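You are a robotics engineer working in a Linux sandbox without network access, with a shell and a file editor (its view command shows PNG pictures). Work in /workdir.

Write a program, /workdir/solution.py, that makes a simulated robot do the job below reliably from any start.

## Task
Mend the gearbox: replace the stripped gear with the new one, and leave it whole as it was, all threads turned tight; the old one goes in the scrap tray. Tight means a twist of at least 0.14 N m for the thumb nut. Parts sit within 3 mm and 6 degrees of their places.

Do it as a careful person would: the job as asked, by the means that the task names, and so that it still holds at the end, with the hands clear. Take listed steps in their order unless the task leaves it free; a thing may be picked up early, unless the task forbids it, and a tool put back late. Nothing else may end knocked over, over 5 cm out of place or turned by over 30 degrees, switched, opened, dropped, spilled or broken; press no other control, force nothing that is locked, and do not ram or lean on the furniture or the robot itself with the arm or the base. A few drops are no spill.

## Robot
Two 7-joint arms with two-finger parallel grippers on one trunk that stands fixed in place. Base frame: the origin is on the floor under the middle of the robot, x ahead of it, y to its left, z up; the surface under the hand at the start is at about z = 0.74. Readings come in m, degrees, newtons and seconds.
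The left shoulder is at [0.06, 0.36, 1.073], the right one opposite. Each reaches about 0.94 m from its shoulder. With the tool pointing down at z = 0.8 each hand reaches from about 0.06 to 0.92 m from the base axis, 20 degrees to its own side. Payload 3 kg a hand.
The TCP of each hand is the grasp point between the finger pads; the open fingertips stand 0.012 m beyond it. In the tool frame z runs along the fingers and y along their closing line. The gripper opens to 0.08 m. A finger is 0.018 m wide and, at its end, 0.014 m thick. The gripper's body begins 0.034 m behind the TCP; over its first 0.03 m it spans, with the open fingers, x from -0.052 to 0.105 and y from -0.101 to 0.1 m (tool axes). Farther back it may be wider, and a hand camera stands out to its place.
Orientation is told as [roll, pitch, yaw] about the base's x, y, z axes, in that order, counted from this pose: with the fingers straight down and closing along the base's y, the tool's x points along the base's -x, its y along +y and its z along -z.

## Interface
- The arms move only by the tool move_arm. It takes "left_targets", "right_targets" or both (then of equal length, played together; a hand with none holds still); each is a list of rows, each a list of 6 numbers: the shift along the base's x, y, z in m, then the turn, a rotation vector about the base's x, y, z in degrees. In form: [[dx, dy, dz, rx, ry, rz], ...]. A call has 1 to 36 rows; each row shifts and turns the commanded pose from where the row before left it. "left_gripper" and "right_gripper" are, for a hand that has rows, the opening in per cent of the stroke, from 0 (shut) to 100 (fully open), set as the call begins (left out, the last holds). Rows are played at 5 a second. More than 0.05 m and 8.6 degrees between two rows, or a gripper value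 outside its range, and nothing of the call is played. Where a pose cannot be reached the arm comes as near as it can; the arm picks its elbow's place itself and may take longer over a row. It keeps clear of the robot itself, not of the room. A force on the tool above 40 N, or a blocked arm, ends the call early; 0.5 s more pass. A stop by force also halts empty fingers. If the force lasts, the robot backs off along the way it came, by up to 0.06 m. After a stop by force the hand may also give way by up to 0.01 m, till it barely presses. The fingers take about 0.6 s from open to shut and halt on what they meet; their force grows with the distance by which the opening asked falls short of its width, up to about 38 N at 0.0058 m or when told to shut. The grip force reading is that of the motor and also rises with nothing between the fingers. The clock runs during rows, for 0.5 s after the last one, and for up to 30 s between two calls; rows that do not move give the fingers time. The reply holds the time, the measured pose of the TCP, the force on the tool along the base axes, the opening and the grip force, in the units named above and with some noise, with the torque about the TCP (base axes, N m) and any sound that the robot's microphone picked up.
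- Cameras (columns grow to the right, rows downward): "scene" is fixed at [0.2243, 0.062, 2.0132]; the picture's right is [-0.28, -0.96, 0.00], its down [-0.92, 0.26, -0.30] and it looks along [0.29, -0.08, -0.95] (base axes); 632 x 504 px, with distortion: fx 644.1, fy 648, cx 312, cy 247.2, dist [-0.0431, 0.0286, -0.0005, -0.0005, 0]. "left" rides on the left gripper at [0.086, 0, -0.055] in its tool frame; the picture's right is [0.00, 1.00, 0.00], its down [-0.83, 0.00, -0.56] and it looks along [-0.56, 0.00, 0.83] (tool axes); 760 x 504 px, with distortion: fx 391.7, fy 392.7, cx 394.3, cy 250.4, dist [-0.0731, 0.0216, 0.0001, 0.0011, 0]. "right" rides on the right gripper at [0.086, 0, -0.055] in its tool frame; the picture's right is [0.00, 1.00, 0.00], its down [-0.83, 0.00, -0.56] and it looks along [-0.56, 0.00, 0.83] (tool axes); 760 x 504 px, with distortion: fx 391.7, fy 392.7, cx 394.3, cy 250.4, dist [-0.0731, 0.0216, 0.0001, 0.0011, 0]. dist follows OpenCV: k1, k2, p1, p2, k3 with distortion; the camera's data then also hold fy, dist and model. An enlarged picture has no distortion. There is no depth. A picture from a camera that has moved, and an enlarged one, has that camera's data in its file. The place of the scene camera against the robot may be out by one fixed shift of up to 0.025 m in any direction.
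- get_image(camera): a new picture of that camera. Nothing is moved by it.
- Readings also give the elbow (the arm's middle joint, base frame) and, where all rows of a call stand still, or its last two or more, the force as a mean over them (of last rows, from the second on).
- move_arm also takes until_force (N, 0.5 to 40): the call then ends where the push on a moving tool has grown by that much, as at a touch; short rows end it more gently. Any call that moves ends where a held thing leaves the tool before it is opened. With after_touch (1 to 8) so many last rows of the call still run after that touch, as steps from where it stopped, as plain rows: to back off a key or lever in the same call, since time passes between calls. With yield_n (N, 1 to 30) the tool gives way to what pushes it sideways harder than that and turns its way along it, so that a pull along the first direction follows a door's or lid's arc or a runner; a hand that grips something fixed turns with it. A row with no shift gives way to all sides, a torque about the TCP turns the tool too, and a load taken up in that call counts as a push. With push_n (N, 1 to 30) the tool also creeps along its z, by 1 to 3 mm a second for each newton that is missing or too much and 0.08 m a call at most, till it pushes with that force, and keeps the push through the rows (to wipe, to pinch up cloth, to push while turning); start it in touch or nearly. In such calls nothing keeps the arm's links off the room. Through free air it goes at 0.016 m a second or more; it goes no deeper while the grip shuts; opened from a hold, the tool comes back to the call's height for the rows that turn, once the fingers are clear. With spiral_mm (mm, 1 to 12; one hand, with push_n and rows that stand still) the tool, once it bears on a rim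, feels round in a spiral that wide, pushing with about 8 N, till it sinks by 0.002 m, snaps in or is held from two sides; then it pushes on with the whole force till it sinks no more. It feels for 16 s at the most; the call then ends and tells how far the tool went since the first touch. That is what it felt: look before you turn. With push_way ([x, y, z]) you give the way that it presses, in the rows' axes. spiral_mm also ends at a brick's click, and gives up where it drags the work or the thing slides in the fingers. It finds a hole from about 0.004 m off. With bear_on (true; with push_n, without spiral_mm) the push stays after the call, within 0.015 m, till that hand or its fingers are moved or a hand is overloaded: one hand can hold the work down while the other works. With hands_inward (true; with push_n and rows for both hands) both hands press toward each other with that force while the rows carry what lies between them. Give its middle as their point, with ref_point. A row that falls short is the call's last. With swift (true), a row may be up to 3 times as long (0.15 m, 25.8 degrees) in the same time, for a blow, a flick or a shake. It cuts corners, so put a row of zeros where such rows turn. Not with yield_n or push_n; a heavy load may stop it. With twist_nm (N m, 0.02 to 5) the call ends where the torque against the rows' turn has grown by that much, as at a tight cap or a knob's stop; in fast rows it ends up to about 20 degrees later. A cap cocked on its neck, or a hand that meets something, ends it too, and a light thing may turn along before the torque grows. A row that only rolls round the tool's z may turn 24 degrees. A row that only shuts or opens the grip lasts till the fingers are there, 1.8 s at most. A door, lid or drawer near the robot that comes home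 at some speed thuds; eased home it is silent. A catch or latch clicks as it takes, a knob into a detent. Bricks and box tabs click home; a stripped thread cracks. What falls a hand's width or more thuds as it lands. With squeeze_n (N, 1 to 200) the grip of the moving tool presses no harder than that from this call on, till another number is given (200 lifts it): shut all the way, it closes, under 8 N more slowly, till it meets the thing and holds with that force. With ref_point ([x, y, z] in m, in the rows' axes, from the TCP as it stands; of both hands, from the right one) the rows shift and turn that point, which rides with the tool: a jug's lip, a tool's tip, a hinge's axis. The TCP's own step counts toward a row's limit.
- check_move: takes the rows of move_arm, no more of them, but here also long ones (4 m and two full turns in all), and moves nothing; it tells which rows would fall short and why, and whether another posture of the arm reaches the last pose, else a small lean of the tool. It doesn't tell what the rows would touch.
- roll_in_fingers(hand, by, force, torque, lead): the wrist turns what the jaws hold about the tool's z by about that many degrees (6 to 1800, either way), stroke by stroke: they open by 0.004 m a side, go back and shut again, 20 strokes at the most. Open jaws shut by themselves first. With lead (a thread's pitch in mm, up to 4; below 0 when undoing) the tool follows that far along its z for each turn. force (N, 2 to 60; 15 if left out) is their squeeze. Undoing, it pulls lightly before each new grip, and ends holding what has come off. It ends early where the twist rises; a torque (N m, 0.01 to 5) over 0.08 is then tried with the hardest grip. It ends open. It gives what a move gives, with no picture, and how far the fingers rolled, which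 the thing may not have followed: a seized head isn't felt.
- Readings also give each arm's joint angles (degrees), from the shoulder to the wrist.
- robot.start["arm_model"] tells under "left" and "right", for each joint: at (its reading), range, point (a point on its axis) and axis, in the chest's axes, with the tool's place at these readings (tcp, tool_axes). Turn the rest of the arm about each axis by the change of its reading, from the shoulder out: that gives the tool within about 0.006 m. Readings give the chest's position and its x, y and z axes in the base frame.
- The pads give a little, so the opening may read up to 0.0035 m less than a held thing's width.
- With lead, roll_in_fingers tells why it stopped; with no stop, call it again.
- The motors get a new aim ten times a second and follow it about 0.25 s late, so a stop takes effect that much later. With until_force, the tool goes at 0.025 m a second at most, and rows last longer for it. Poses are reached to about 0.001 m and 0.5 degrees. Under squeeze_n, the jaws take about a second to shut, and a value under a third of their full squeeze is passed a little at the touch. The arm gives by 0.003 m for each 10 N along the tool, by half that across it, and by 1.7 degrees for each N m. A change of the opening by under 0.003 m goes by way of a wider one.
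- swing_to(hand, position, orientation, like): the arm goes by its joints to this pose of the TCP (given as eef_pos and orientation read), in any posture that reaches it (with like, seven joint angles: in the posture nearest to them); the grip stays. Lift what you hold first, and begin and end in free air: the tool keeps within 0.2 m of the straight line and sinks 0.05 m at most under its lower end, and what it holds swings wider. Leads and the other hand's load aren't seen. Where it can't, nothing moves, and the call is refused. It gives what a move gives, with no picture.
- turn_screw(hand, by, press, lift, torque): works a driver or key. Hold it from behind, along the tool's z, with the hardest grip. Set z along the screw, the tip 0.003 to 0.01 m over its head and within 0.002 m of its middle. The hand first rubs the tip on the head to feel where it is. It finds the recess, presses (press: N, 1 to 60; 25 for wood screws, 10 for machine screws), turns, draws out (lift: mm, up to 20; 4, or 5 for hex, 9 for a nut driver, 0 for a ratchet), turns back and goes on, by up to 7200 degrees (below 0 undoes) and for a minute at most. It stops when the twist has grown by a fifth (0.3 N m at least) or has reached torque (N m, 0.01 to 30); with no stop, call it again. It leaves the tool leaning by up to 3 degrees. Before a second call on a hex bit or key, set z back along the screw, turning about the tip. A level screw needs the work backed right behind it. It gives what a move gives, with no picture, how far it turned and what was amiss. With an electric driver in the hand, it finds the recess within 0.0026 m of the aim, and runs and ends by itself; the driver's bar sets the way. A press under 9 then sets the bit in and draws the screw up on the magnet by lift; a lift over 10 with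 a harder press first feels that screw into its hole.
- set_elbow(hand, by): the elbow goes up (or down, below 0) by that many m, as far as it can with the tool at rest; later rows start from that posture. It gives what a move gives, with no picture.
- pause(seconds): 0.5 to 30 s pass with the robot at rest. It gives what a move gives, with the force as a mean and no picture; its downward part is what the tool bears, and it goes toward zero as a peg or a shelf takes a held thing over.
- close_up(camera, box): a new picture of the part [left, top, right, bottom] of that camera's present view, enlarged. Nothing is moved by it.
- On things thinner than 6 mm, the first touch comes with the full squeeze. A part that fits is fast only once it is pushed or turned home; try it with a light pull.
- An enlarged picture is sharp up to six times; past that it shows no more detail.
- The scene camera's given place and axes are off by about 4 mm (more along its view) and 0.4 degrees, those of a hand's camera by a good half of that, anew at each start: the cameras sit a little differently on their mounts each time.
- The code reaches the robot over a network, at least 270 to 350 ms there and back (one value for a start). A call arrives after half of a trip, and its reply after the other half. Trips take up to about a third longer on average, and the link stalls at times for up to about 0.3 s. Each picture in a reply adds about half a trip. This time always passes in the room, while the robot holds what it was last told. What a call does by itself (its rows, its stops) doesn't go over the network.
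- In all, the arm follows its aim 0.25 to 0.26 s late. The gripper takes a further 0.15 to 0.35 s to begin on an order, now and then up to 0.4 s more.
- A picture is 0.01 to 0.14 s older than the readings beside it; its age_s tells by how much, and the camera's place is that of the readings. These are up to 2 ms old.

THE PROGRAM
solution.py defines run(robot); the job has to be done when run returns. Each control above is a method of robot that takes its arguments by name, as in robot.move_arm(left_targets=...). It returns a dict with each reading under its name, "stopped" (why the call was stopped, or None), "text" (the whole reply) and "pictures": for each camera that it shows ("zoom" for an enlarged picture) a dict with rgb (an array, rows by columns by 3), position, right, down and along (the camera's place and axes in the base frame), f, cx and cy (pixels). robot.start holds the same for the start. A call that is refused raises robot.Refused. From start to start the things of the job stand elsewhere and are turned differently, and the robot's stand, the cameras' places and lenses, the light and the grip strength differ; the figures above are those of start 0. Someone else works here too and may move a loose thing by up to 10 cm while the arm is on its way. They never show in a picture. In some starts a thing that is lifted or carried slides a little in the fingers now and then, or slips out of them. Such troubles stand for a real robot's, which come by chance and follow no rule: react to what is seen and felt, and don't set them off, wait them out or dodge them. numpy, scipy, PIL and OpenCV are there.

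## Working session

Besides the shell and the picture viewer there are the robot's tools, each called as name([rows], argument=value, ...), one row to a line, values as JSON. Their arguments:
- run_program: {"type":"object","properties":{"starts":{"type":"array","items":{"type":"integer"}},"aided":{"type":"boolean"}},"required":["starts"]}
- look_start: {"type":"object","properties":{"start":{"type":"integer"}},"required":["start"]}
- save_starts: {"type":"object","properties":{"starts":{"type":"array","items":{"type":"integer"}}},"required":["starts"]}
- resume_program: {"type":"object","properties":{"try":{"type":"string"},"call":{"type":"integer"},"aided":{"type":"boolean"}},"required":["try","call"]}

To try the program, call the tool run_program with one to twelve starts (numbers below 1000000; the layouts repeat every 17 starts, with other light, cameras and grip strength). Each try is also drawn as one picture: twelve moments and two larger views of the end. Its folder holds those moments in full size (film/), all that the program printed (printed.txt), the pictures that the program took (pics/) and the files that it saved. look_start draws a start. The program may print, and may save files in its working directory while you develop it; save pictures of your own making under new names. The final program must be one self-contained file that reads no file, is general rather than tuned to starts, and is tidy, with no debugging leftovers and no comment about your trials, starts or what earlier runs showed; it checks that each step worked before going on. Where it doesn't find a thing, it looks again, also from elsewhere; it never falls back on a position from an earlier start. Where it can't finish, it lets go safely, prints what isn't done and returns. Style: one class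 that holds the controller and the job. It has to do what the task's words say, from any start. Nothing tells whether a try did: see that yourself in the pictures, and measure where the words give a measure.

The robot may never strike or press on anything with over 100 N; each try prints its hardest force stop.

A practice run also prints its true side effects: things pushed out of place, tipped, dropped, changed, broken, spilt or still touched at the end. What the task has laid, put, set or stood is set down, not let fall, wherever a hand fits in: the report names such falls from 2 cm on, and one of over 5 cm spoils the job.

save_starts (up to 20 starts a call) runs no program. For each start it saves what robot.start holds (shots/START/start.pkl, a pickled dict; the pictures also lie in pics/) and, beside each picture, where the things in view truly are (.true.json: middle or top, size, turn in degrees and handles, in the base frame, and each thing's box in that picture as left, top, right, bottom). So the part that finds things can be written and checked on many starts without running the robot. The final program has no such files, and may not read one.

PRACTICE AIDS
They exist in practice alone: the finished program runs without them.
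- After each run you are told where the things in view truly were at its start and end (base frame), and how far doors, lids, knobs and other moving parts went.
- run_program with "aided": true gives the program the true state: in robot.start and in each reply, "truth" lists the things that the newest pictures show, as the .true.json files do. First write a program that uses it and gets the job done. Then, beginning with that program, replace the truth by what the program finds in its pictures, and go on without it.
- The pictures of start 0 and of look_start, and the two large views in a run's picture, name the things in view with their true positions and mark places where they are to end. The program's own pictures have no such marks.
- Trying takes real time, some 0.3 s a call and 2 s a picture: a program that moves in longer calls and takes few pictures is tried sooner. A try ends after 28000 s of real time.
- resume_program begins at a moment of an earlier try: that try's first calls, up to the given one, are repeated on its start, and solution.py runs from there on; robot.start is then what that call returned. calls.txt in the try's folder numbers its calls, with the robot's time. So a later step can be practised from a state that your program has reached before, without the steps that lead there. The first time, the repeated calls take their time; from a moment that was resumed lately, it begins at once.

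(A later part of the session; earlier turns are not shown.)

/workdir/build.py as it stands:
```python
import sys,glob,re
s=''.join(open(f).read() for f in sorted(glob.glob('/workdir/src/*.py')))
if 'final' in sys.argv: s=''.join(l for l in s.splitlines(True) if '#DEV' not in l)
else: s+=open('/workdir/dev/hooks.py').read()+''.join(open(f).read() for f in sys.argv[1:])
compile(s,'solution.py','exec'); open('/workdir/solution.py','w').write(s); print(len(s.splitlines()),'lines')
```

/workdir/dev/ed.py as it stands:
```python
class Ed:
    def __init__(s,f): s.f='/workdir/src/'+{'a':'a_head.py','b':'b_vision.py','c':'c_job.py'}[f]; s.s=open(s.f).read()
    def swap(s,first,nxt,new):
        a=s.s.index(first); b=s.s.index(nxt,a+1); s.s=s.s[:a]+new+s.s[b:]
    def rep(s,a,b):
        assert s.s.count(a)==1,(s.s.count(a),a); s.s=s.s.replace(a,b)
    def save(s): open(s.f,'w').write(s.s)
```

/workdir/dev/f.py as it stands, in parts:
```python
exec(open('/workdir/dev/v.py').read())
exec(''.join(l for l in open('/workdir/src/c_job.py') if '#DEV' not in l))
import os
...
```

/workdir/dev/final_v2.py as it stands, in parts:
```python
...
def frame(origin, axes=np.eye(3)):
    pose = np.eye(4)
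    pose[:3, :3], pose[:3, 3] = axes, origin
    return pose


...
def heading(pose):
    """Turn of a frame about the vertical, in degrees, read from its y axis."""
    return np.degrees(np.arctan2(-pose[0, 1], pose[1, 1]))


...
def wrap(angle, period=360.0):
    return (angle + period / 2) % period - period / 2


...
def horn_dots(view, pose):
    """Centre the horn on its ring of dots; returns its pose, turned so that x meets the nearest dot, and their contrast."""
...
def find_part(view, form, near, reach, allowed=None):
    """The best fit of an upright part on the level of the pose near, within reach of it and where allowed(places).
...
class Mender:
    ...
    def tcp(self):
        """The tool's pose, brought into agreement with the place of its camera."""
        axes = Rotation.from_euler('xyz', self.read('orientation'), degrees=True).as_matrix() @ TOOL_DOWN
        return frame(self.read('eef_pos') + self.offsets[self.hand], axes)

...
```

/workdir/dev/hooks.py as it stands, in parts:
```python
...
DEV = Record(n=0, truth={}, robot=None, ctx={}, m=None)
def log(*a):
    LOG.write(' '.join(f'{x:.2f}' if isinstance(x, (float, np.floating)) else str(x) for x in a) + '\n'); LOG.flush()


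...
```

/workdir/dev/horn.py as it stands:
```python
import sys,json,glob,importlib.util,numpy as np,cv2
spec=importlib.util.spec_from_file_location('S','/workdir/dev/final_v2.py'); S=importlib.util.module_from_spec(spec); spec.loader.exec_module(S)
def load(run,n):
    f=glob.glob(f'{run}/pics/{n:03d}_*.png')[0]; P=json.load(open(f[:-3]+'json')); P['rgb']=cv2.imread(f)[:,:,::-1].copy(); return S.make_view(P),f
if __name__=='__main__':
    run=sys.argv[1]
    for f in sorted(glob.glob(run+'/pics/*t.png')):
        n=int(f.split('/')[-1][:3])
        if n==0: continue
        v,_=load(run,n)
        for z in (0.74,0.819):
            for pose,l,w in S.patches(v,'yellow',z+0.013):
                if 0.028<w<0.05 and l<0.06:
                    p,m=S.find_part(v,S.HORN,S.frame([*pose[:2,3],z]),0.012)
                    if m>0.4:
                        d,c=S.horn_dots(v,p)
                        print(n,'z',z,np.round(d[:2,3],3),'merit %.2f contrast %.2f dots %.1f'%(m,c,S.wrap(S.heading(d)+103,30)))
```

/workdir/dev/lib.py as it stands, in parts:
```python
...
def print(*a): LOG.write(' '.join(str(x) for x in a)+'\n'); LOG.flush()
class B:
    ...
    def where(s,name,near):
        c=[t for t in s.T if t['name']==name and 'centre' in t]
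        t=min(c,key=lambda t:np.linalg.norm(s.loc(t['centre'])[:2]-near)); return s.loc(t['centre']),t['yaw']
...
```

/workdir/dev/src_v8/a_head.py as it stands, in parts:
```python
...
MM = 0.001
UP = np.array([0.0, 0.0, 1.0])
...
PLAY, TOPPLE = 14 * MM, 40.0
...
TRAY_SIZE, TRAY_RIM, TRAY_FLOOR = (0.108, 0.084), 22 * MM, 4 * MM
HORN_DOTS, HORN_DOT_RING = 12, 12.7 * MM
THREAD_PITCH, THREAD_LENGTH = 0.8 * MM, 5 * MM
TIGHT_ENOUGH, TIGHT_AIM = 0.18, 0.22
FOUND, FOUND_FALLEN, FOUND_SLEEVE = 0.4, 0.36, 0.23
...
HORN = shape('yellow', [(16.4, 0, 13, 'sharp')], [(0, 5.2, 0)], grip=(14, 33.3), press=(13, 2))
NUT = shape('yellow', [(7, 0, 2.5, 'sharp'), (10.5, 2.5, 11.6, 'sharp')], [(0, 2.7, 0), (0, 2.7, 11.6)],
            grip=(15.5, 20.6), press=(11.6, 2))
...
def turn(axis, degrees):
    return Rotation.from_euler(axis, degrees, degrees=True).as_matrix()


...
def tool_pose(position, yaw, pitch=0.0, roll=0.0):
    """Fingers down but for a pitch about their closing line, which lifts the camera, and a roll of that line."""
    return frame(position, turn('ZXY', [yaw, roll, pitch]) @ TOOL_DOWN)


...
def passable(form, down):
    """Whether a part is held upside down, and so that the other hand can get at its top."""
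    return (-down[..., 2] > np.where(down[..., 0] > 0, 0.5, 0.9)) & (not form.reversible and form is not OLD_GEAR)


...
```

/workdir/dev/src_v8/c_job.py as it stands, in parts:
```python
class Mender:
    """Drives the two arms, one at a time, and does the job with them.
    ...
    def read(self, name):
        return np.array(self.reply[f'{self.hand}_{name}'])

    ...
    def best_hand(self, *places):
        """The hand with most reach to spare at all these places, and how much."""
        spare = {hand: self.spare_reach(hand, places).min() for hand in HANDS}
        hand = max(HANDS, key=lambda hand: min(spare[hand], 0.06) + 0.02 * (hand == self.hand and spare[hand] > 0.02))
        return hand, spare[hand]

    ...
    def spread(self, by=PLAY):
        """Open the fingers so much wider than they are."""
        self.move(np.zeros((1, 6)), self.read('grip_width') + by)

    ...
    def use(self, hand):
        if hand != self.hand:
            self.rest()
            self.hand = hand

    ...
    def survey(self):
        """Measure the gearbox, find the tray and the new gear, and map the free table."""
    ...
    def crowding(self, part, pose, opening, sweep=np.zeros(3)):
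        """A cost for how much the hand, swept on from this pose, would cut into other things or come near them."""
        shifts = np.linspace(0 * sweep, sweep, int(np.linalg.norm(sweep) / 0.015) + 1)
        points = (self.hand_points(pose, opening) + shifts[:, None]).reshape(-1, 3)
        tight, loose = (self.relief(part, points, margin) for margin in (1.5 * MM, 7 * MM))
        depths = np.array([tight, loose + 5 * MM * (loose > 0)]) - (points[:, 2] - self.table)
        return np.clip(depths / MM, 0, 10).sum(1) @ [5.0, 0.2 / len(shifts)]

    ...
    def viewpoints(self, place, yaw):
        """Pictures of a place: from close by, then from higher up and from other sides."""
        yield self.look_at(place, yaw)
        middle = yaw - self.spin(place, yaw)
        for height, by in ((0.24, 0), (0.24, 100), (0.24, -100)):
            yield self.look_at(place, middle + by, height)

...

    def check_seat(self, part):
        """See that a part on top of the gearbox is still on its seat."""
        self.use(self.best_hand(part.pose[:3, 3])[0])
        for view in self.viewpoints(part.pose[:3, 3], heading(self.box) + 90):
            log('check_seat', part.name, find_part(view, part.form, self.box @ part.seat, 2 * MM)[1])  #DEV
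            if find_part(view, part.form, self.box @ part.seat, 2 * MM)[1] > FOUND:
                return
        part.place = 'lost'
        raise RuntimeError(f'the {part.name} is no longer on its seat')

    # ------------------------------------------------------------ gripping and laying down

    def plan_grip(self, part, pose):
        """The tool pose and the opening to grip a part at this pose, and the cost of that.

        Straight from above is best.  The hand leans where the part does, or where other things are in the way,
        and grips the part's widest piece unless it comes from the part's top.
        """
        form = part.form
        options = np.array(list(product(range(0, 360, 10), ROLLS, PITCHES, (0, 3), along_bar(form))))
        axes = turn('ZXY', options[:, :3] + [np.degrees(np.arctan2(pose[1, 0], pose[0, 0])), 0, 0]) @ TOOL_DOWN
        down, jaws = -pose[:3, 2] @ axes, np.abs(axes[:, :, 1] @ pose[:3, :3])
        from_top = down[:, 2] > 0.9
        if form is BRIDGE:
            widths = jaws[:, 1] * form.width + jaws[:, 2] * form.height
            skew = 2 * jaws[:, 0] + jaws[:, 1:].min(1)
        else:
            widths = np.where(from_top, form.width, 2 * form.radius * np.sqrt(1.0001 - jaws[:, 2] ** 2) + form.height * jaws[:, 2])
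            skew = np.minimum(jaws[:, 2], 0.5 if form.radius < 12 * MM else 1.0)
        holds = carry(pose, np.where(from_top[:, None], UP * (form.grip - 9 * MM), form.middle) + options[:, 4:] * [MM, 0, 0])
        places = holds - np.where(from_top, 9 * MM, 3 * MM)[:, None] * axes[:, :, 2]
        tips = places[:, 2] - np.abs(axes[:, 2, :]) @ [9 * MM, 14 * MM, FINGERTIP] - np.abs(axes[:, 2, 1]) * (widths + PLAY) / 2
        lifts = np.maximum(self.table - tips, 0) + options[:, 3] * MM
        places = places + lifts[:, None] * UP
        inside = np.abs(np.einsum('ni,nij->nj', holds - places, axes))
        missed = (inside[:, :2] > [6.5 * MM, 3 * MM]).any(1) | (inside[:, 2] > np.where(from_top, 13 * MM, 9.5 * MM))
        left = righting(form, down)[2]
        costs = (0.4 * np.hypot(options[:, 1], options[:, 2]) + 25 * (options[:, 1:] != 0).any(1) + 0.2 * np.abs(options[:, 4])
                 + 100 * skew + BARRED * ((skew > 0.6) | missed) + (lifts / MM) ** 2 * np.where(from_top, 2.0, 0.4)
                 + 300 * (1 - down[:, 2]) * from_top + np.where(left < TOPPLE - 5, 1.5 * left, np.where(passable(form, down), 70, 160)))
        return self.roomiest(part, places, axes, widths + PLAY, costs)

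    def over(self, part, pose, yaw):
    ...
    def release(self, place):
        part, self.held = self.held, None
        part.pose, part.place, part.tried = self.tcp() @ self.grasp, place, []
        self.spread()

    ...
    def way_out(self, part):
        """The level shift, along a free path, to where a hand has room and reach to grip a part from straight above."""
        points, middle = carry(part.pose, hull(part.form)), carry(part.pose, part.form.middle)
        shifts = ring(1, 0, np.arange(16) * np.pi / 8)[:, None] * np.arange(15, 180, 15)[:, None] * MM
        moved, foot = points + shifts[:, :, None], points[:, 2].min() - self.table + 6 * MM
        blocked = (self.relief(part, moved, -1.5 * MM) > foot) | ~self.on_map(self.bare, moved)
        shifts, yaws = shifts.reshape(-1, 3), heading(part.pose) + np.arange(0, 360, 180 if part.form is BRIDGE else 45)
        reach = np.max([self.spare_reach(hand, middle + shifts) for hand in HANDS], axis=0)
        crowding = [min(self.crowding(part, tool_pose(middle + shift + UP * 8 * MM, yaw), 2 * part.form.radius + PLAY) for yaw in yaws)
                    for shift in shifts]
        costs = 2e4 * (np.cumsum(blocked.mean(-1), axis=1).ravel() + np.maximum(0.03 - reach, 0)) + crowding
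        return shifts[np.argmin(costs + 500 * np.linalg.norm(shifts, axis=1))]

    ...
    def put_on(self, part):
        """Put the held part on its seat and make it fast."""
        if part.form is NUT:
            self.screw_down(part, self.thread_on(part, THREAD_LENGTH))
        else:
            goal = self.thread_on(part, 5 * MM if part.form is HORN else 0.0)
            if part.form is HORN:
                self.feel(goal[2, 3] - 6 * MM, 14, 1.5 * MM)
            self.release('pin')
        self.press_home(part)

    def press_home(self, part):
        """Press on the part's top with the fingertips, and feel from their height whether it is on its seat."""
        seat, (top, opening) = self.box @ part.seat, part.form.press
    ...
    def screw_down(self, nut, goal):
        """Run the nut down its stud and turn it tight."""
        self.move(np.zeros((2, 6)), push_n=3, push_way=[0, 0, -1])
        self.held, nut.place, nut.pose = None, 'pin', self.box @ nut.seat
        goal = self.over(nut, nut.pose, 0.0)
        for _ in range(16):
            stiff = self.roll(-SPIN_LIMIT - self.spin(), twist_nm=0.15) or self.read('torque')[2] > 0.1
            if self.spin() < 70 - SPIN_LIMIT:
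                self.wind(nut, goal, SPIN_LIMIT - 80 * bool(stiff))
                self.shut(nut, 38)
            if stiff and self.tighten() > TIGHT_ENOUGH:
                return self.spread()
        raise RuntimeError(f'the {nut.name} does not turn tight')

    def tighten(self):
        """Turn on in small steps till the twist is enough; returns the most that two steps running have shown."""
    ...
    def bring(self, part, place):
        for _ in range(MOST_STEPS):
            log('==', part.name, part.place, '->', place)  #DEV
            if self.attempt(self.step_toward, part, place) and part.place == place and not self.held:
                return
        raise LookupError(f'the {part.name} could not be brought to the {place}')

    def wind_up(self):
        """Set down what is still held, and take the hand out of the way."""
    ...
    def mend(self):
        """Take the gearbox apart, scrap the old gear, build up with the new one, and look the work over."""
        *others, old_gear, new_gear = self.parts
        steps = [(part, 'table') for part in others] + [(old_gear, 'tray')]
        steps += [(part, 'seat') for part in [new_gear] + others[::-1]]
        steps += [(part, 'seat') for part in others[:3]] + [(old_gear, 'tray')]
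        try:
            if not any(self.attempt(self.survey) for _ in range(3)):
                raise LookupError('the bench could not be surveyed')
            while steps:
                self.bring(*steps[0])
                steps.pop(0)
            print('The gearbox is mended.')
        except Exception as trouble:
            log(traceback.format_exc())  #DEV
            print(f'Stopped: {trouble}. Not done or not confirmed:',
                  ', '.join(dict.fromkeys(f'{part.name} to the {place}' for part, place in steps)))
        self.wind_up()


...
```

View /workdir/pics/m.png

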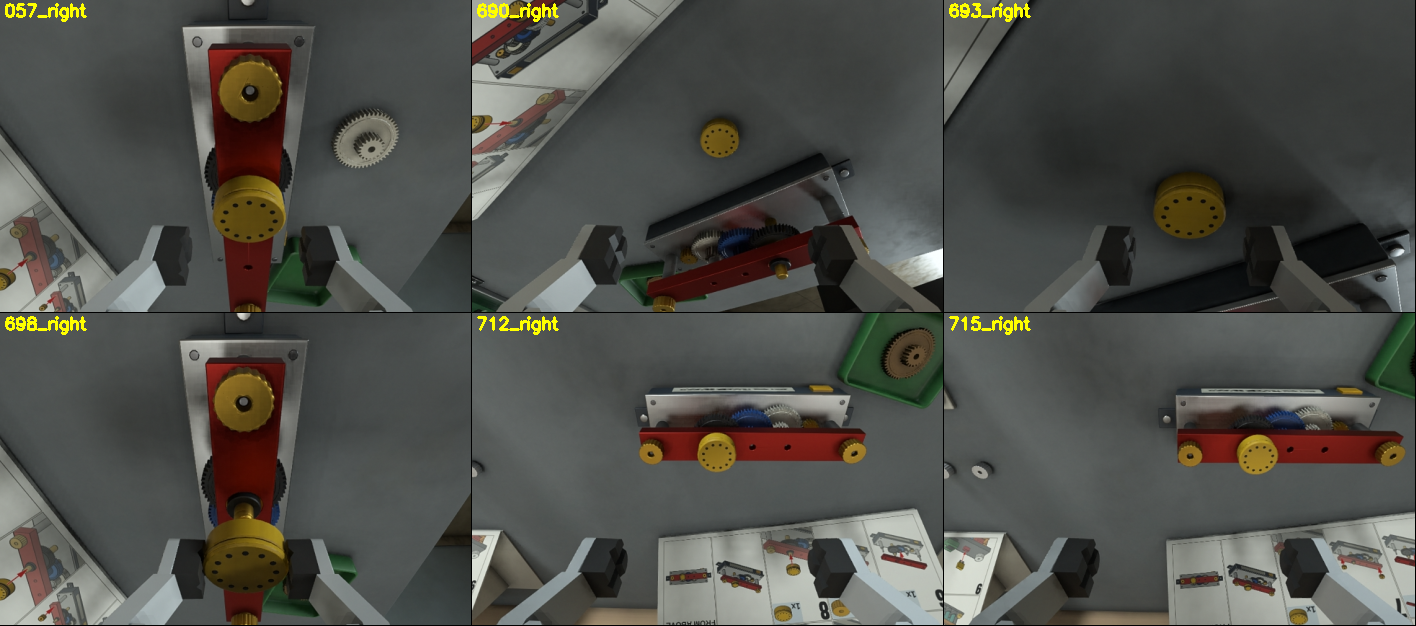

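```bash
cd /workdir && cat > solution.py <<'EOF'
def run(robot):
    s = robot.start
    print({k: s[k] for k in s if k.startswith('right_') and 'joint' not in k}, s.get('stopped'))
    print([l for l in s['text'].split('\n') if not l.startswith(('left_', 'right_', 'chest', 'truth'))])
    for cam in ('right', 'left'):
        r = robot.get_image(camera=cam)
        T = r['truth']; T = T['things'] if isinstance(T, dict) else T
        print([(t['name'], t.get('centre'), t.get('yaw'), t.get('tilt')) for t in T if t['name'] in ('round horn', 'output gear')])
EOF
```

```text
(no output)
```

resume_program(try="032_start301", call=642, aided=true)

```text
start 301: the program ran to its end; ended at 1305 s after 2 calls; force stops 0; side effects: pan horn is still touched; picture: runs/033_start301/film.png
truly, at the start (base frame, m): new gear middle [0.58, -0.104, 0.749], turned 70.0 degrees; blue gear middle [0.675, -0.101, 0.792], turned -103.0 degrees; output gear middle [0.668, -0.133, 0.81], turned -103.0 degrees; red bridge middle [0.675, -0.101, 0.81], turned -103.0 degrees; thumb nut middle [0.695, -0.011, 0.822], turned -103.0 degrees; thumb nut middle [0.655, -0.191, 0.822], turned -103.0 degrees; round horn middle [0.668, -0.133, 0.826], turned -103.0 degrees; stripped gear middle [0.682, -0.069, 0.781], turned -103.0 degrees; scrap tray top [0.64, 0.071, 0.744], turned -118.0 degrees; scrap tray middle [0.64, 0.071, 0.751], turned -118.0 degrees; red fuse middle [0.68, 0.292, 0.758], turned -13.0 degrees; motor driver module middle [0.62, 0.305, 0.76], turned -13.0 degrees; lithium cell middle [0.438, -0.448, 0.778], turned -103.0 degrees; lithium cell middle [0.477, -0.457, 0.778], turned -103.0 degrees; lithium cell middle [0.516, -0.466, 0.778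], turned -103.0 degrees; regulator module middle [0.692, 0.344, 0.76], turned 77.0 degrees
truly, at the end (base frame, m): new gear middle [0.682, -0.069, 0.781], turned 130.0 degrees; blue gear middle [0.675, -0.101, 0.792], turned -92.0 degrees; output gear middle [0.668, -0.133, 0.81], turned -93.0 degrees; red bridge middle [0.675, -0.1, 0.81], turned -103.0 degrees; thumb nut middle [0.695, -0.011, 0.822], turned 38.0 degrees; thumb nut middle [0.655, -0.191, 0.822], turned 34.0 degrees; round horn middle [0.668, -0.133, 0.826], turned -87.0 degrees; stripped gear middle [0.641, 0.076, 0.753], turned -87.0 degrees; scrap tray top [0.64, 0.071, 0.744], turned -118.0 degrees; scrap tray middle [0.64, 0.071, 0.751], turned -118.0 degrees; gearbox leaflet middle [0.966, -0.075, 0.873], turned -94.0 degrees; blue fuse middle [0.655, 0.463, 0.758], turned -103.0 degrees; controller module middle [0.668, 0.516, 0.758], turned -13.0 degrees; silver thumb nut middle [0.66, -0.487, 0.746], turned -103.0 degrees; terminal plug middle [0.644, 0.411, 0.759], turned -103.0 degrees; radio module middle [0.632, 0.358, 0.761], turned -103.0 degrees
{'right_eef_pos': [0.6676, -0.1337, 0.8339], 'right_orientation': [-0.1, -0.2, 77.4], 'right_contact_force': [-0.5, -0.9, -0.8], 'right_torque': [0.0, 0.03, -0.05], 'right_grip_width': 0.0324, 'right_grip_force': 24.3, 'right_elbow': [0.3194, -0.3382, 1.2695]} stopped in row 6 (right hand): the force on the tool changed by as much as was asked; the commanded pose now lies on the row's line, as far along as the tool got
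['time_s: 1304.0', "right joints allow a turn about the tool's z of: [200.0, -180.0]", 'heard: snap', "stopped in row 6 (right hand): the force on the tool changed by as much as was asked; the commanded pose now lies on the row's line, as far along as the tool got"]
[('output gear', [0.668, -0.133, 0.81], -93.0, 0), ('round horn', [0.668, -0.133, 0.826], -87.0, 0)]
[('output gear', [0.668, -0.133, 0.81], -93.0, 0), ('round horn', [0.668, -0.133, 0.826], -87.0, 0)]
```

resume_program(try="032_start301", call=641, aided=true)

```text
start 301: the program ran to its end; ended at 1303 s after 2 calls; force stops 0; side effects: pan horn is still touched; picture: runs/034_start301/film.png
truly, at the start (base frame, m): new gear middle [0.58, -0.104, 0.749], turned 70.0 degrees; blue gear middle [0.675, -0.101, 0.792], turned -103.0 degrees; output gear middle [0.668, -0.133, 0.81], turned -103.0 degrees; red bridge middle [0.675, -0.101, 0.81], turned -103.0 degrees; thumb nut middle [0.695, -0.011, 0.822], turned -103.0 degrees; thumb nut middle [0.655, -0.191, 0.822], turned -103.0 degrees; round horn middle [0.668, -0.133, 0.826], turned -103.0 degrees; stripped gear middle [0.682, -0.069, 0.781], turned -103.0 degrees; scrap tray top [0.64, 0.071, 0.744], turned -118.0 degrees; scrap tray middle [0.64, 0.071, 0.751], turned -118.0 degrees; red fuse middle [0.68, 0.292, 0.758], turned -13.0 degrees; motor driver module middle [0.62, 0.305, 0.76], turned -13.0 degrees; lithium cell middle [0.438, -0.448, 0.778], turned -103.0 degrees; lithium cell middle [0.477, -0.457, 0.778], turned -103.0 degrees; lithium cell middle [0.516, -0.466, 0.778], turned -103.0 degrees; regulator module middle [0.692, 0.344, 0.76], turned 77.0 degrees
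truly, at the end (base frame, m): new gear middle [0.682, -0.069, 0.781], turned 130.0 degrees; blue gear middle [0.675, -0.101, 0.792], turned -92.0 degrees; output gear middle [0.668, -0.133, 0.81], turned -93.0 degrees; red bridge middle [0.675, -0.1, 0.81], turned -103.0 degrees; thumb nut middle [0.695, -0.011, 0.822], turned 38.0 degrees; thumb nut middle [0.655, -0.191, 0.822], turned 34.0 degrees; round horn middle [0.668, -0.133, 0.828], turned -87.0 degrees; stripped gear middle [0.641, 0.076, 0.753], turned -87.0 degrees; scrap tray top [0.64, 0.071, 0.744], turned -118.0 degrees; scrap tray middle [0.64, 0.071, 0.751], turned -118.0 degrees; gearbox leaflet middle [0.966, -0.075, 0.873], turned -94.0 degrees; blue fuse middle [0.655, 0.463, 0.758], turned -103.0 degrees; controller module middle [0.668, 0.516, 0.758], turned -13.0 degrees; silver thumb nut middle [0.66, -0.487, 0.746], turned -103.0 degrees; terminal plug middle [0.644, 0.411, 0.759], turned -103.0 degrees; radio module middle [0.632, 0.358, 0.761], turned -103.0 degrees
{'right_eef_pos': [0.6683, -0.1334, 0.8364], 'right_orientation': [-0.2, -0.2, 77.4], 'right_contact_force': [-0.8, -0.9, -1.0], 'right_torque': [0.01, 0.04, -0.05], 'right_grip_width': 0.0324, 'right_grip_force': 24.3, 'right_elbow': [0.3194, -0.3382, 1.2705]} None
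['time_s: 1301.8', "right joints allow a turn about the tool's z of: [200.0, -180.0]"]
[('output gear', [0.668, -0.133, 0.81], -93.0, 1), ('round horn', [0.668, -0.133, 0.828], -87.0, 0)]
[('output gear', [0.668, -0.133, 0.81], -93.0, 1), ('round horn', [0.668, -0.133, 0.828], -87.0, 0)]
```

```bash
cd /workdir && cp dev/final_v2.py solution.py && cat > /tmp/h.py <<'EOF'
import sys; sys.path.insert(0,'/workdir/dev')
from horn import *
ims=[]
for run,ns in (('runs/032_start301',(57,698)),('runs/032_start302',None),('runs/032_start300',None)):
    if ns is None:
        al=sorted(int(f.split('/')[-1][:3]) for f in glob.glob(run+'/pics/*t.png')); ns=(al[-5],)
    for n in ns:
        v,f=load(run,n)
        ax=v.given; 
        # tcp from camera
        R=ax[:3,:3]@np.array([[0,1,0],[-0.83,0,-0.56],[-0.56,0,0.83]]); tcp=ax[:3,3]-R@S.CAMERA_AT
        best=max(((S.find_part(v,S.HORN,S.frame([*tcp[:2],z]),0.005),z) for z in np.arange(tcp[2]-0.04,tcp[2]-0.008,0.002)),key=lambda a:a[0][1])
        d,c=S.horn_dots(v,best[0][0]); print(run,n,'tcp',tcp.round(4),'yaw',round(S.heading(S.frame(tcp,R)),1),'horn',d[:3,3].round(4),'merit %.2f contrast %.2f dots %.1f'%(best[0][1],c,S.wrap(S.heading(d)+103,30)))
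        im=cv2.imread(f)[250:504,270:520]; ims.append(cv2.resize(im,None,fx=1.5,fy=1.5,interpolation=cv2.INTER_CUBIC))
cv2.imwrite('pics/m.png',np.hstack(ims))
EOF
python /tmp/h.py
```

```text
runs/032_start301 57 tcp [ 0.6691 -0.1357  0.853 ] yaw 77.2 horn [ 0.6676 -0.133   0.819 ] merit 0.69 contrast 0.43 dots 0.3
runs/032_start301 698 tcp [ 0.6669 -0.1358  0.8571] yaw 77.3 horn [ 0.6669 -0.1343  0.8431] merit 0.65 contrast 0.38 dots 0.2
runs/032_start302 564 tcp [ 0.7191 -0.0329  0.8589] yaw 77.1 horn [ 0.7215 -0.0313  0.8409] merit 0.68 contrast 0.40 dots 0.7
runs/032_start300 634 tcp [0.6665 0.0156 0.8567] yaw 97.2 horn [0.6646 0.0196 0.8387] merit 0.73 contrast 0.35 dots -0.9
```

View /workdir/pics/m.png

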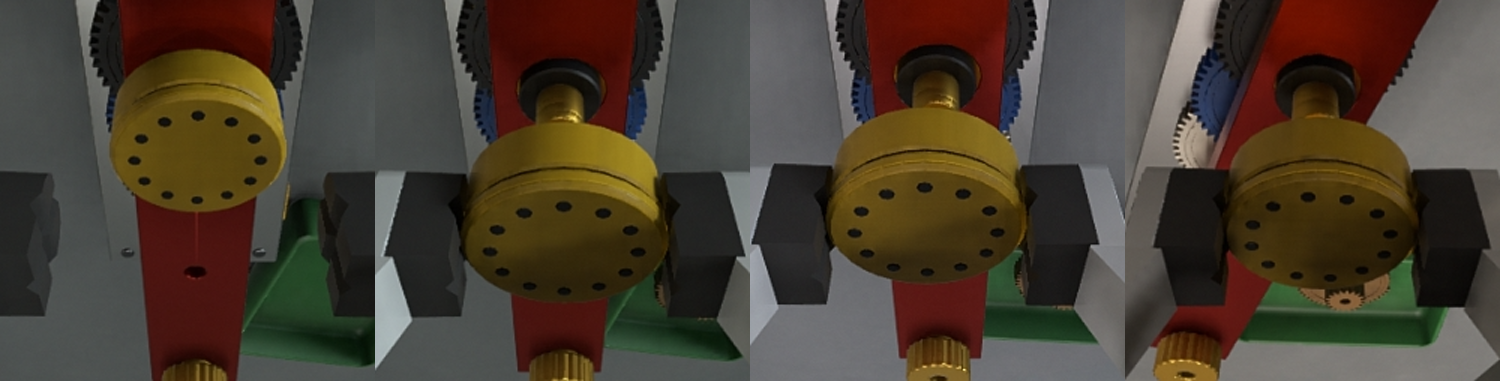

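```bash
cd /workdir && cat > /tmp/e3.py <<'EOF'
exec(open('/workdir/dev/ed.py').read())
e=Ed('a')
e.rep("HORN_DOTS, HORN_DOT_RING = 12, 12.7 * MM","HORN_DOTS, HORN_DOT_RING, HORN_LEEWAY = 12, 12.7 * MM, 4.0")
e.save()
e=Ed('c')
old=open('/workdir/src/c_job.py').read()
a=old.index("    def check_seat(self, part):"); b=old.index("    # ------------------------------------------------------------ gripping and laying down")
e.rep(old[a:b],'''    def check_seat(self, part):
        """See that a part on top of the gearbox is on its seat, and the horn turned as it was."""
        self.use(self.best_hand(part.pose[:3, 3])[0])
        for view in self.viewpoints(part.pose[:3, 3], heading(self.box) + 90):
            pose, merit = find_part(view, part.form, self.box @ part.seat, 2 * MM)
            log('check_seat', part.name, merit)  #DEV
            if merit > FOUND:
                break
        else:
            part.place = 'lost'
            raise RuntimeError(f'the {part.name} is not seen on its seat')
        if part.form is HORN:
            dots, contrast = horn_dots(view, pose)
            off = abs(wrap(heading(dots) - self.horn_turn, 360 / HORN_DOTS))
            log('horn off', off, contrast)  #DEV
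            if contrast > 0.1 and off > HORN_LEEWAY:
                part.place = 'pin'
                raise RuntimeError(f'the {part.name} sits turned by {off:.0f} degrees')

''')
e.rep("""            self.release('pin')
        self.press_home(part)
""","""            self.release('pin')
        self.press_home(part)
        if part.form is HORN:
            self.check_seat(part)
""")
e.rep("for part in others[:3]] + [(old_gear, 'tray')]","for part in others if part.form is NUT] + [(old_gear, 'tray')]")
e.rep("""            if stiff and self.tighten() > TIGHT_ENOUGH:
                return self.spread()
""","""            twist = self.tighten() if stiff else 0.0
            if twist > TIGHT_ENOUGH:
                print(f'the {nut.name} is tight at {twist:.2f} N m')
                return self.spread()
""")
e.rep("""            widths = np.where(from_top, form.width, 2 * form.radius * np.sqrt(1.0001 - jaws[:, 2] ** 2) + form.height * jaws[:, 2])
""","""            whole = 2 * form.radius * np.sqrt(1.0001 - jaws[:, 2] ** 2) + form.height * jaws[:, 2]
            widths = np.where(from_top, form.width, whole)
""")
e.rep("""                 + 300 * (1 - down[:, 2]) * from_top + np.where(left < TOPPLE - 5, 1.5 * left, np.where(passable(form, down), 70, 160)))
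""","""                 + 300 * (1 - down[:, 2]) * from_top
                 + np.where(left < TOPPLE - 5, 1.5 * left, np.where(passable(form, down), 70, 160)))
""")
e.rep("""        crowding = [min(self.crowding(part, tool_pose(middle + shift + UP * 8 * MM, yaw), 2 * part.form.radius + PLAY) for yaw in yaws)
                    for shift in shifts]
""","""        crowding = [min(self.crowding(part, tool_pose(place, yaw), 2 * part.form.radius + PLAY) for yaw in yaws)
                    for place in middle + shifts + UP * 8 * MM]
""")
e.save()
EOF
python /tmp/e3.py && cat > dev/x_horn.py <<'EOF'


def _mend(self):
    import os
    self.survey()
    horn = self.parts[0]
    self.bring(horn, 'table')
    twist = [14.0, -10.0, 7.0, -14.0, 5.5, 0.0][int(abs(self.robot.start['left_eef_pos'][0]) * 1e4) % 6]
    print('twist', twist)
    take = Mender.take
    def once(s, part, width=None):
        take(s, part, width); Mender.take = take
        s.grasp = s.grasp @ frame([0, 0, 0], turn('z', twist))
    Mender.take = once
    self.bring(horn, 'seat')
    print('done', horn.place)
    self.wind_up()
Mender.mend = _mend
EOF
python build.py dev/x_horn.py
```

```text
2010 lines
```

run_program(starts=[1,3,6,9,12,13], aided=true)

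```text
start 1: the program ran to its end; ended at 199 s after 116 calls; force stops 0; side effects: none; picture: runs/035_start1/film.png
truly, at the start (base frame, m): new gear middle [0.561, -0.188, 0.749], turned 82.0 degrees; blue gear middle [0.675, -0.101, 0.792], turned -103.0 degrees; output gear middle [0.668, -0.133, 0.81], turned -103.0 degrees; red bridge middle [0.675, -0.101, 0.81], turned -103.0 degrees; thumb nut middle [0.695, -0.011, 0.822], turned -103.0 degrees; thumb nut middle [0.655, -0.19, 0.822], turned -103.0 degrees; round horn middle [0.668, -0.133, 0.826], turned -103.0 degrees; stripped gear middle [0.682, -0.068, 0.781], turned -103.0 degrees; scrap tray top [0.744, 0.075, 0.744], turned 43.0 degrees; lithium cell middle [0.516, -0.466, 0.778], turned -103.0 degrees; lithium cell middle [0.555, -0.474, 0.778], turned -103.0 degrees; lithium cell middle [0.477, -0.457, 0.778], turned -103.0 degrees; lithium cell middle [0.505, -0.512, 0.778], turned -103.0 degrees; lithium cell middle [0.544, -0.521, 0.778], turned -103.0 degrees; lithium cell middle [0.466, -0.504, 0.778], turned -103.0 degrees; lithium cell middle [0.427, -0.495, 0.778], turned -103.0 degrees
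truly, at the end (base frame, m): new gear middle [0.561, -0.188, 0.749], turned 82.0 degrees; blue gear middle [0.675, -0.101, 0.792], turned -103.0 degrees; output gear middle [0.668, -0.133, 0.81], turned -100.0 degrees; red bridge middle [0.675, -0.101, 0.81], turned -103.0 degrees; thumb nut middle [0.695, -0.011, 0.822], turned -103.0 degrees; thumb nut middle [0.655, -0.19, 0.822], turned -103.0 degrees; round horn middle [0.668, -0.133, 0.826], turned -101.0 degrees; stripped gear middle [0.682, -0.068, 0.781], turned -103.0 degrees; scrap tray top [0.744, 0.075, 0.744], turned 43.0 degrees; lithium cell middle [0.427, -0.495, 0.778], turned -103.0 degrees; lithium cell middle [0.466, -0.504, 0.778], turned -103.0 degrees; lithium cell middle [0.505, -0.512, 0.778], turned -103.0 degrees; lithium cell middle [0.438, -0.448, 0.778], turned -103.0 degrees; lithium cell middle [0.477, -0.457, 0.778], turned -103.0 degrees; lithium cell middle [0.516, -0.466, 0.778], turned -103.0 degrees; lithium cell middle [0.544, -0.521, 0.778], turned -103.0 degrees
twist 14.0
the horn sits turned by 13 degrees; trying again
done seat

start 3: the program ran to its end; ended at 197 s after 110 calls; force stops 0; side effects: none; picture: runs/035_start3/film.png
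truly, at the start (base frame, m): new gear middle [0.628, -0.137, 0.749], turned -129.0 degrees; spacer sleeve middle [0.782, 0.082, 0.796], turned -103.0 degrees; blue gear middle [0.775, 0.049, 0.792], turned -103.0 degrees; output gear middle [0.768, 0.017, 0.81], turned -103.0 degrees; red bridge middle [0.775, 0.049, 0.81], turned -103.0 degrees; thumb nut middle [0.795, 0.139, 0.822], turned -103.0 degrees; thumb nut middle [0.755, -0.04, 0.822], turned -103.0 degrees; round horn middle [0.768, 0.017, 0.826], turned -103.0 degrees; stripped gear middle [0.782, 0.082, 0.781], turned -103.0 degrees; scrap tray top [0.669, 0.057, 0.744], turned 116.0 degrees; lithium cell middle [0.538, -0.298, 0.778], turned -103.0 degrees; lithium cell middle [0.577, -0.307, 0.778], turned -103.0 degrees; lithium cell middle [0.527, -0.345, 0.778], turned -103.0 degrees; lithium cell middle [0.616, -0.316, 0.778], turned -103.0 degrees; lithium cell middle [0.566, -0.354, 0.778], turned -103.0 degrees; lithium cell middle [0.655, -0.324, 0.778], turned -103.0 degrees
truly, at the end (base frame, m): new gear middle [0.628, -0.137, 0.749], turned -129.0 degrees; blue gear middle [0.775, 0.049, 0.792], turned -103.0 degrees; output gear middle [0.768, 0.017, 0.81], turned -104.0 degrees; red bridge middle [0.775, 0.049, 0.81], turned -103.0 degrees; thumb nut middle [0.795, 0.139, 0.822], turned -103.0 degrees; thumb nut middle [0.755, -0.04, 0.822], turned -103.0 degrees; round horn middle [0.768, 0.017, 0.826], turned -103.0 degrees; stripped gear middle [0.782, 0.082, 0.781], turned -103.0 degrees; scrap tray top [0.669, 0.057, 0.744], turned 116.0 degrees; pack lid middle [0.497, -0.524, 0.749], turned -103.0 degrees; orange frame middle [0.585, -0.543, 0.749], turned -103.0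 degrees; lithium cell middle [0.527, -0.345, 0.778], turned -103.0 degrees; lithium cell middle [0.566, -0.354, 0.778], turned -103.0 degrees; lithium cell middle [0.605, -0.362, 0.778], turned -103.0 degrees; lithium cell middle [0.538, -0.298, 0.778], turned -103.0 degrees; lithium cell middle [0.577, -0.307, 0.778], turned -103.0 degrees
twist 5.5
the horn sits turned by 6 degrees; trying again
done seat

start 6: the program ran to its end; ended at 214 s after 126 calls; force stops 0; side effects: none; picture: runs/035_start6/film.png
truly, at the start (base frame, m): new gear middle [0.676, -0.132, 0.749], turned -96.0 degrees; spacer sleeve middle [0.782, 0.081, 0.796], turned -103.0 degrees; blue gear middle [0.775, 0.049, 0.792], turned -103.0 degrees; output gear middle [0.768, 0.017, 0.81], turned -103.0 degrees; red bridge middle [0.775, 0.049, 0.81], turned -103.0 degrees; thumb nut middle [0.795, 0.139, 0.822], turned -103.0 degrees; thumb nut middle [0.755, -0.041, 0.822], turned -103.0 degrees; round horn middle [0.768, 0.017, 0.826], turned -103.0 degrees; stripped gear middle [0.782, 0.081, 0.781], turned -103.0 degrees; scrap tray top [0.687, 0.052, 0.744], turned 80.0 degrees; lithium cell middle [0.538, -0.298, 0.778], turned -103.0 degrees; motor driver module middle [0.72, 0.455, 0.76], turned -13.0 degrees; lithium cell middle [0.577, -0.307, 0.778], turned -103.0 degrees; lithium cell middle [0.527, -0.345, 0.778], turned -103.0 degrees; red fuse middle [0.78, 0.442, 0.758], turned -13.0 degrees; lithium cell middle [0.616, -0.316, 0.778], turned -103.0 degrees
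truly, at the end (base frame, m): new gear middle [0.676, -0.132, 0.749], turned -96.0 degrees; blue gear middle [0.775, 0.049, 0.792], turned -103.0 degrees; output gear middle [0.768, 0.017, 0.81], turned -97.0 degrees; red bridge middle [0.775, 0.049, 0.81], turned -103.0 degrees; thumb nut middle [0.795, 0.139, 0.822], turned -103.0 degrees; thumb nut middle [0.755, -0.041, 0.822], turned -103.0 degrees; round horn middle [0.768, 0.017, 0.826], turned -100.0 degrees; stripped gear middle [0.782, 0.081, 0.781], turned -103.0 degrees; scrap tray top [0.687, 0.052, 0.744], turned 80.0 degrees; pack lid middle [0.497, -0.524, 0.749], turned -103.0 degrees; orange frame middle [0.585, -0.544, 0.749], turned -103.0 degrees; lithium cell middle [0.527, -0.345, 0.778], turned -103.0 degrees; lithium cell middle [0.566, -0.354, 0.778], turned -103.0 degrees; lithium cell middle [0.605, -0.363, 0.778], turned -103.0 degrees; lithium cell middle [0.538, -0.298, 0.778], turned -103.0 degrees; lithium cell middle [0.644, -0.371, 0.778], turned -103.0 degrees
twist -10.0
the horn sits turned by 10 degrees; trying again
done seat

start 9: the program ran to its end; ended at 187 s after 107 calls; force stops 0; side effects: none; picture: runs/035_start9/film.png
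truly, at the start (base frame, m): new gear middle [0.675, -0.131, 0.749], turned 21.0 degrees; blue gear middle [0.775, -0.001, 0.792], turned -103.0 degrees; output gear middle [0.768, -0.033, 0.81], turned -103.0 degrees; red bridge middle [0.775, -0.001, 0.81], turned -103.0 degrees; thumb nut middle [0.795, 0.089, 0.822], turned -103.0 degrees; thumb nut middle [0.755, -0.09, 0.822], turned -103.0 degrees; round horn middle [0.768, -0.033, 0.826], turned -103.0 degrees; stripped gear middle [0.782, 0.032, 0.781], turned -103.0 degrees; scrap tray top [0.812, 0.187, 0.744], turned -118.0 degrees; lithium cell middle [0.616, -0.366, 0.778], turned -103.0 degrees; lithium cell middle [0.577, -0.357, 0.778], turned -103.0 degrees; lithium cell middle [0.655, -0.374, 0.778], turned -103.0 degrees; lithium cell middle [0.538, -0.348, 0.778], turned -103.0 degrees; lithium cell middle [0.605, -0.412, 0.778], turned -103.0 degrees; lithium cell middle [0.566, -0.404, 0.778], turned -103.0 degrees; lithium cell middle [0.644, -0.421, 0.778], turned -103.0 degrees
truly, at the end (base frame, m): new gear middle [0.675, -0.131, 0.749], turned 21.0 degrees; blue gear middle [0.775, -0.001, 0.792], turned -103.0 degrees; output gear middle [0.768, -0.033, 0.81], turned -102.0 degrees; red bridge middle [0.775, -0.001, 0.81], turned -103.0 degrees; thumb nut middle [0.795, 0.089, 0.822], turned -103.0 degrees; thumb nut middle [0.755, -0.09, 0.822], turned -103.0 degrees; round horn middle [0.768, -0.033, 0.826], turned -102.0 degrees; stripped gear middle [0.782, 0.032, 0.781], turned -103.0 degrees; scrap tray top [0.812, 0.187, 0.744], turned -118.0 degrees; pack lid middle [0.497, -0.574, 0.749], turned -103.0 degrees; lithium cell middle [0.527, -0.395, 0.778], turned -103.0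 degrees; lithium cell middle [0.566, -0.404, 0.778], turned -103.0 degrees; orange frame middle [0.585, -0.593, 0.749], turned -103.0 degrees; lithium cell middle [0.538, -0.348, 0.778], turned -103.0 degrees; lithium cell middle [0.605, -0.412, 0.778], turned -103.0 degrees; lithium cell middle [0.577, -0.357, 0.778], turned -103.0 degrees
twist -10.0
the horn sits turned by 10 degrees; trying again
done seat

start 12: the program ran to its end; ended at 189 s after 110 calls; force stops 0; side effects: none; picture: runs/035_start12/film.png
truly, at the start (base frame, m): new gear middle [0.58, -0.104, 0.749], turned 70.0 degrees; blue gear middle [0.675, -0.101, 0.792], turned -103.0 degrees; output gear middle [0.668, -0.133, 0.81], turned -103.0 degrees; red bridge middle [0.675, -0.101, 0.81], turned -103.0 degrees; thumb nut middle [0.695, -0.011, 0.822], turned -103.0 degrees; thumb nut middle [0.655, -0.191, 0.822], turned -103.0 degrees; round horn middle [0.668, -0.133, 0.826], turned -103.0 degrees; stripped gear middle [0.682, -0.069, 0.781], turned -103.0 degrees; scrap tray top [0.64, 0.071, 0.744], turned -118.0 degrees; motor driver module middle [0.62, 0.305, 0.76], turned -13.0 degrees; lithium cell middle [0.555, -0.475, 0.778], turned -103.0 degrees; lithium cell middle [0.516, -0.466, 0.778], turned -103.0 degrees; red fuse middle [0.68, 0.292, 0.758], turned -13.0 degrees; lithium cell middle [0.477, -0.457, 0.778], turned -103.0 degrees; radio module middle [0.632, 0.358, 0.761], turned -103.0 degrees; lithium cell middle [0.544, -0.521, 0.778], turned -103.0 degrees
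truly, at the end (base frame, m): new gear middle [0.58, -0.104, 0.749], turned 70.0 degrees; blue gear middle [0.675, -0.101, 0.792], turned -103.0 degrees; output gear middle [0.667, -0.133, 0.81], turned -101.0 degrees; red bridge middle [0.675, -0.101, 0.81], turned -103.0 degrees; thumb nut middle [0.695, -0.011, 0.822], turned -103.0 degrees; thumb nut middle [0.655, -0.191, 0.822], turned -103.0 degrees; round horn middle [0.667, -0.133, 0.826], turned -103.0 degrees; stripped gear middle [0.682, -0.069, 0.781], turned -103.0 degrees; scrap tray top [0.64, 0.071, 0.744], turned -118.0 degrees; lithium cell middle [0.427, -0.495, 0.778], turned -103.0 degrees; lithium cell middle [0.466, -0.504, 0.778], turned -103.0 degrees; lithium cell middle [0.505, -0.513, 0.778], turned -103.0 degrees; lithium cell middle [0.438, -0.448, 0.778], turned -103.0 degrees; lithium cell middle [0.477, -0.457, 0.778], turned -103.0 degrees; lithium cell middle [0.516, -0.466, 0.778], turned -103.0 degrees; lithium cell middle [0.544, -0.521, 0.778], turned -103.0 degrees
twist 14.0
the horn sits turned by 12 degrees; trying again
done seat

start 13: the program ran to its end; ended at 181 s after 106 calls; force stops 0; side effects: none; picture: runs/035_start13/film.png
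truly, at the start (base frame, m): new gear middle [0.621, -0.057, 0.749], turned 150.0 degrees; blue gear middle [0.725, -0.001, 0.792], turned -103.0 degrees; output gear middle [0.718, -0.033, 0.81], turned -103.0 degrees; red bridge middle [0.725, -0.001, 0.81], turned -103.0 degrees; thumb nut middle [0.745, 0.089, 0.822], turned -103.0 degrees; thumb nut middle [0.705, -0.09, 0.822], turned -103.0 degrees; round horn middle [0.718, -0.033, 0.826], turned -103.0 degrees; stripped gear middle [0.732, 0.032, 0.781], turned -103.0 degrees; scrap tray top [0.697, 0.176, 0.744], turned -20.0 degrees; lithium cell middle [0.488, -0.348, 0.778], turned -103.0 degrees; lithium cell middle [0.527, -0.357, 0.778], turned -103.0 degrees; lithium cell middle [0.566, -0.366, 0.778], turned -103.0 degrees; lithium cell middle [0.605, -0.374, 0.778], turned -103.0 degrees; lithium cell middle [0.477, -0.395, 0.778], turned -103.0 degrees; lithium cell middle [0.516, -0.404, 0.778], turned -103.0 degrees; lithium cell middle [0.555, -0.412, 0.778], turned -103.0 degrees
truly, at the end (base frame, m): new gear middle [0.621, -0.057, 0.749], turned 150.0 degrees; blue gear middle [0.725, -0.001, 0.792], turned -103.0 degrees; output gear middle [0.718, -0.033, 0.81], turned -102.0 degrees; red bridge middle [0.725, -0.001, 0.81], turned -103.0 degrees; thumb nut middle [0.745, 0.089, 0.822], turned -103.0 degrees; thumb nut middle [0.705, -0.09, 0.822], turned -103.0 degrees; round horn middle [0.718, -0.033, 0.826], turned -102.0 degrees; stripped gear middle [0.732, 0.032, 0.781], turned -103.0 degrees; scrap tray top [0.697, 0.176, 0.744], turned -20.0 degrees; pack lid middle [0.447, -0.574, 0.749], turned -103.0 degrees; lithium cell middle [0.477, -0.395, 0.778], turned -103.0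 degrees; lithium cell middle [0.516, -0.404, 0.778], turned -103.0 degrees; orange frame middle [0.535, -0.593, 0.749], turned -103.0 degrees; lithium cell middle [0.555, -0.412, 0.778], turned -103.0 degrees; lithium cell middle [0.488, -0.348, 0.778], turned -103.0 degrees; lithium cell middle [0.594, -0.421, 0.778], turned -103.0 degrees
twist -14.0
the horn sits turned by 14 degrees; trying again
done seat
```

```bash
cd /workdir && python build.py final && rm -rf dev/src_v9 && cp -r src dev/src_v9 && cp solution.py dev/final_v3.py && grep -n 'DEV\|dev_\| log(\|open(\|truth' solution.py; awk 'length>130' solution.py | wc -l
```

```text
1848 lines
0
```

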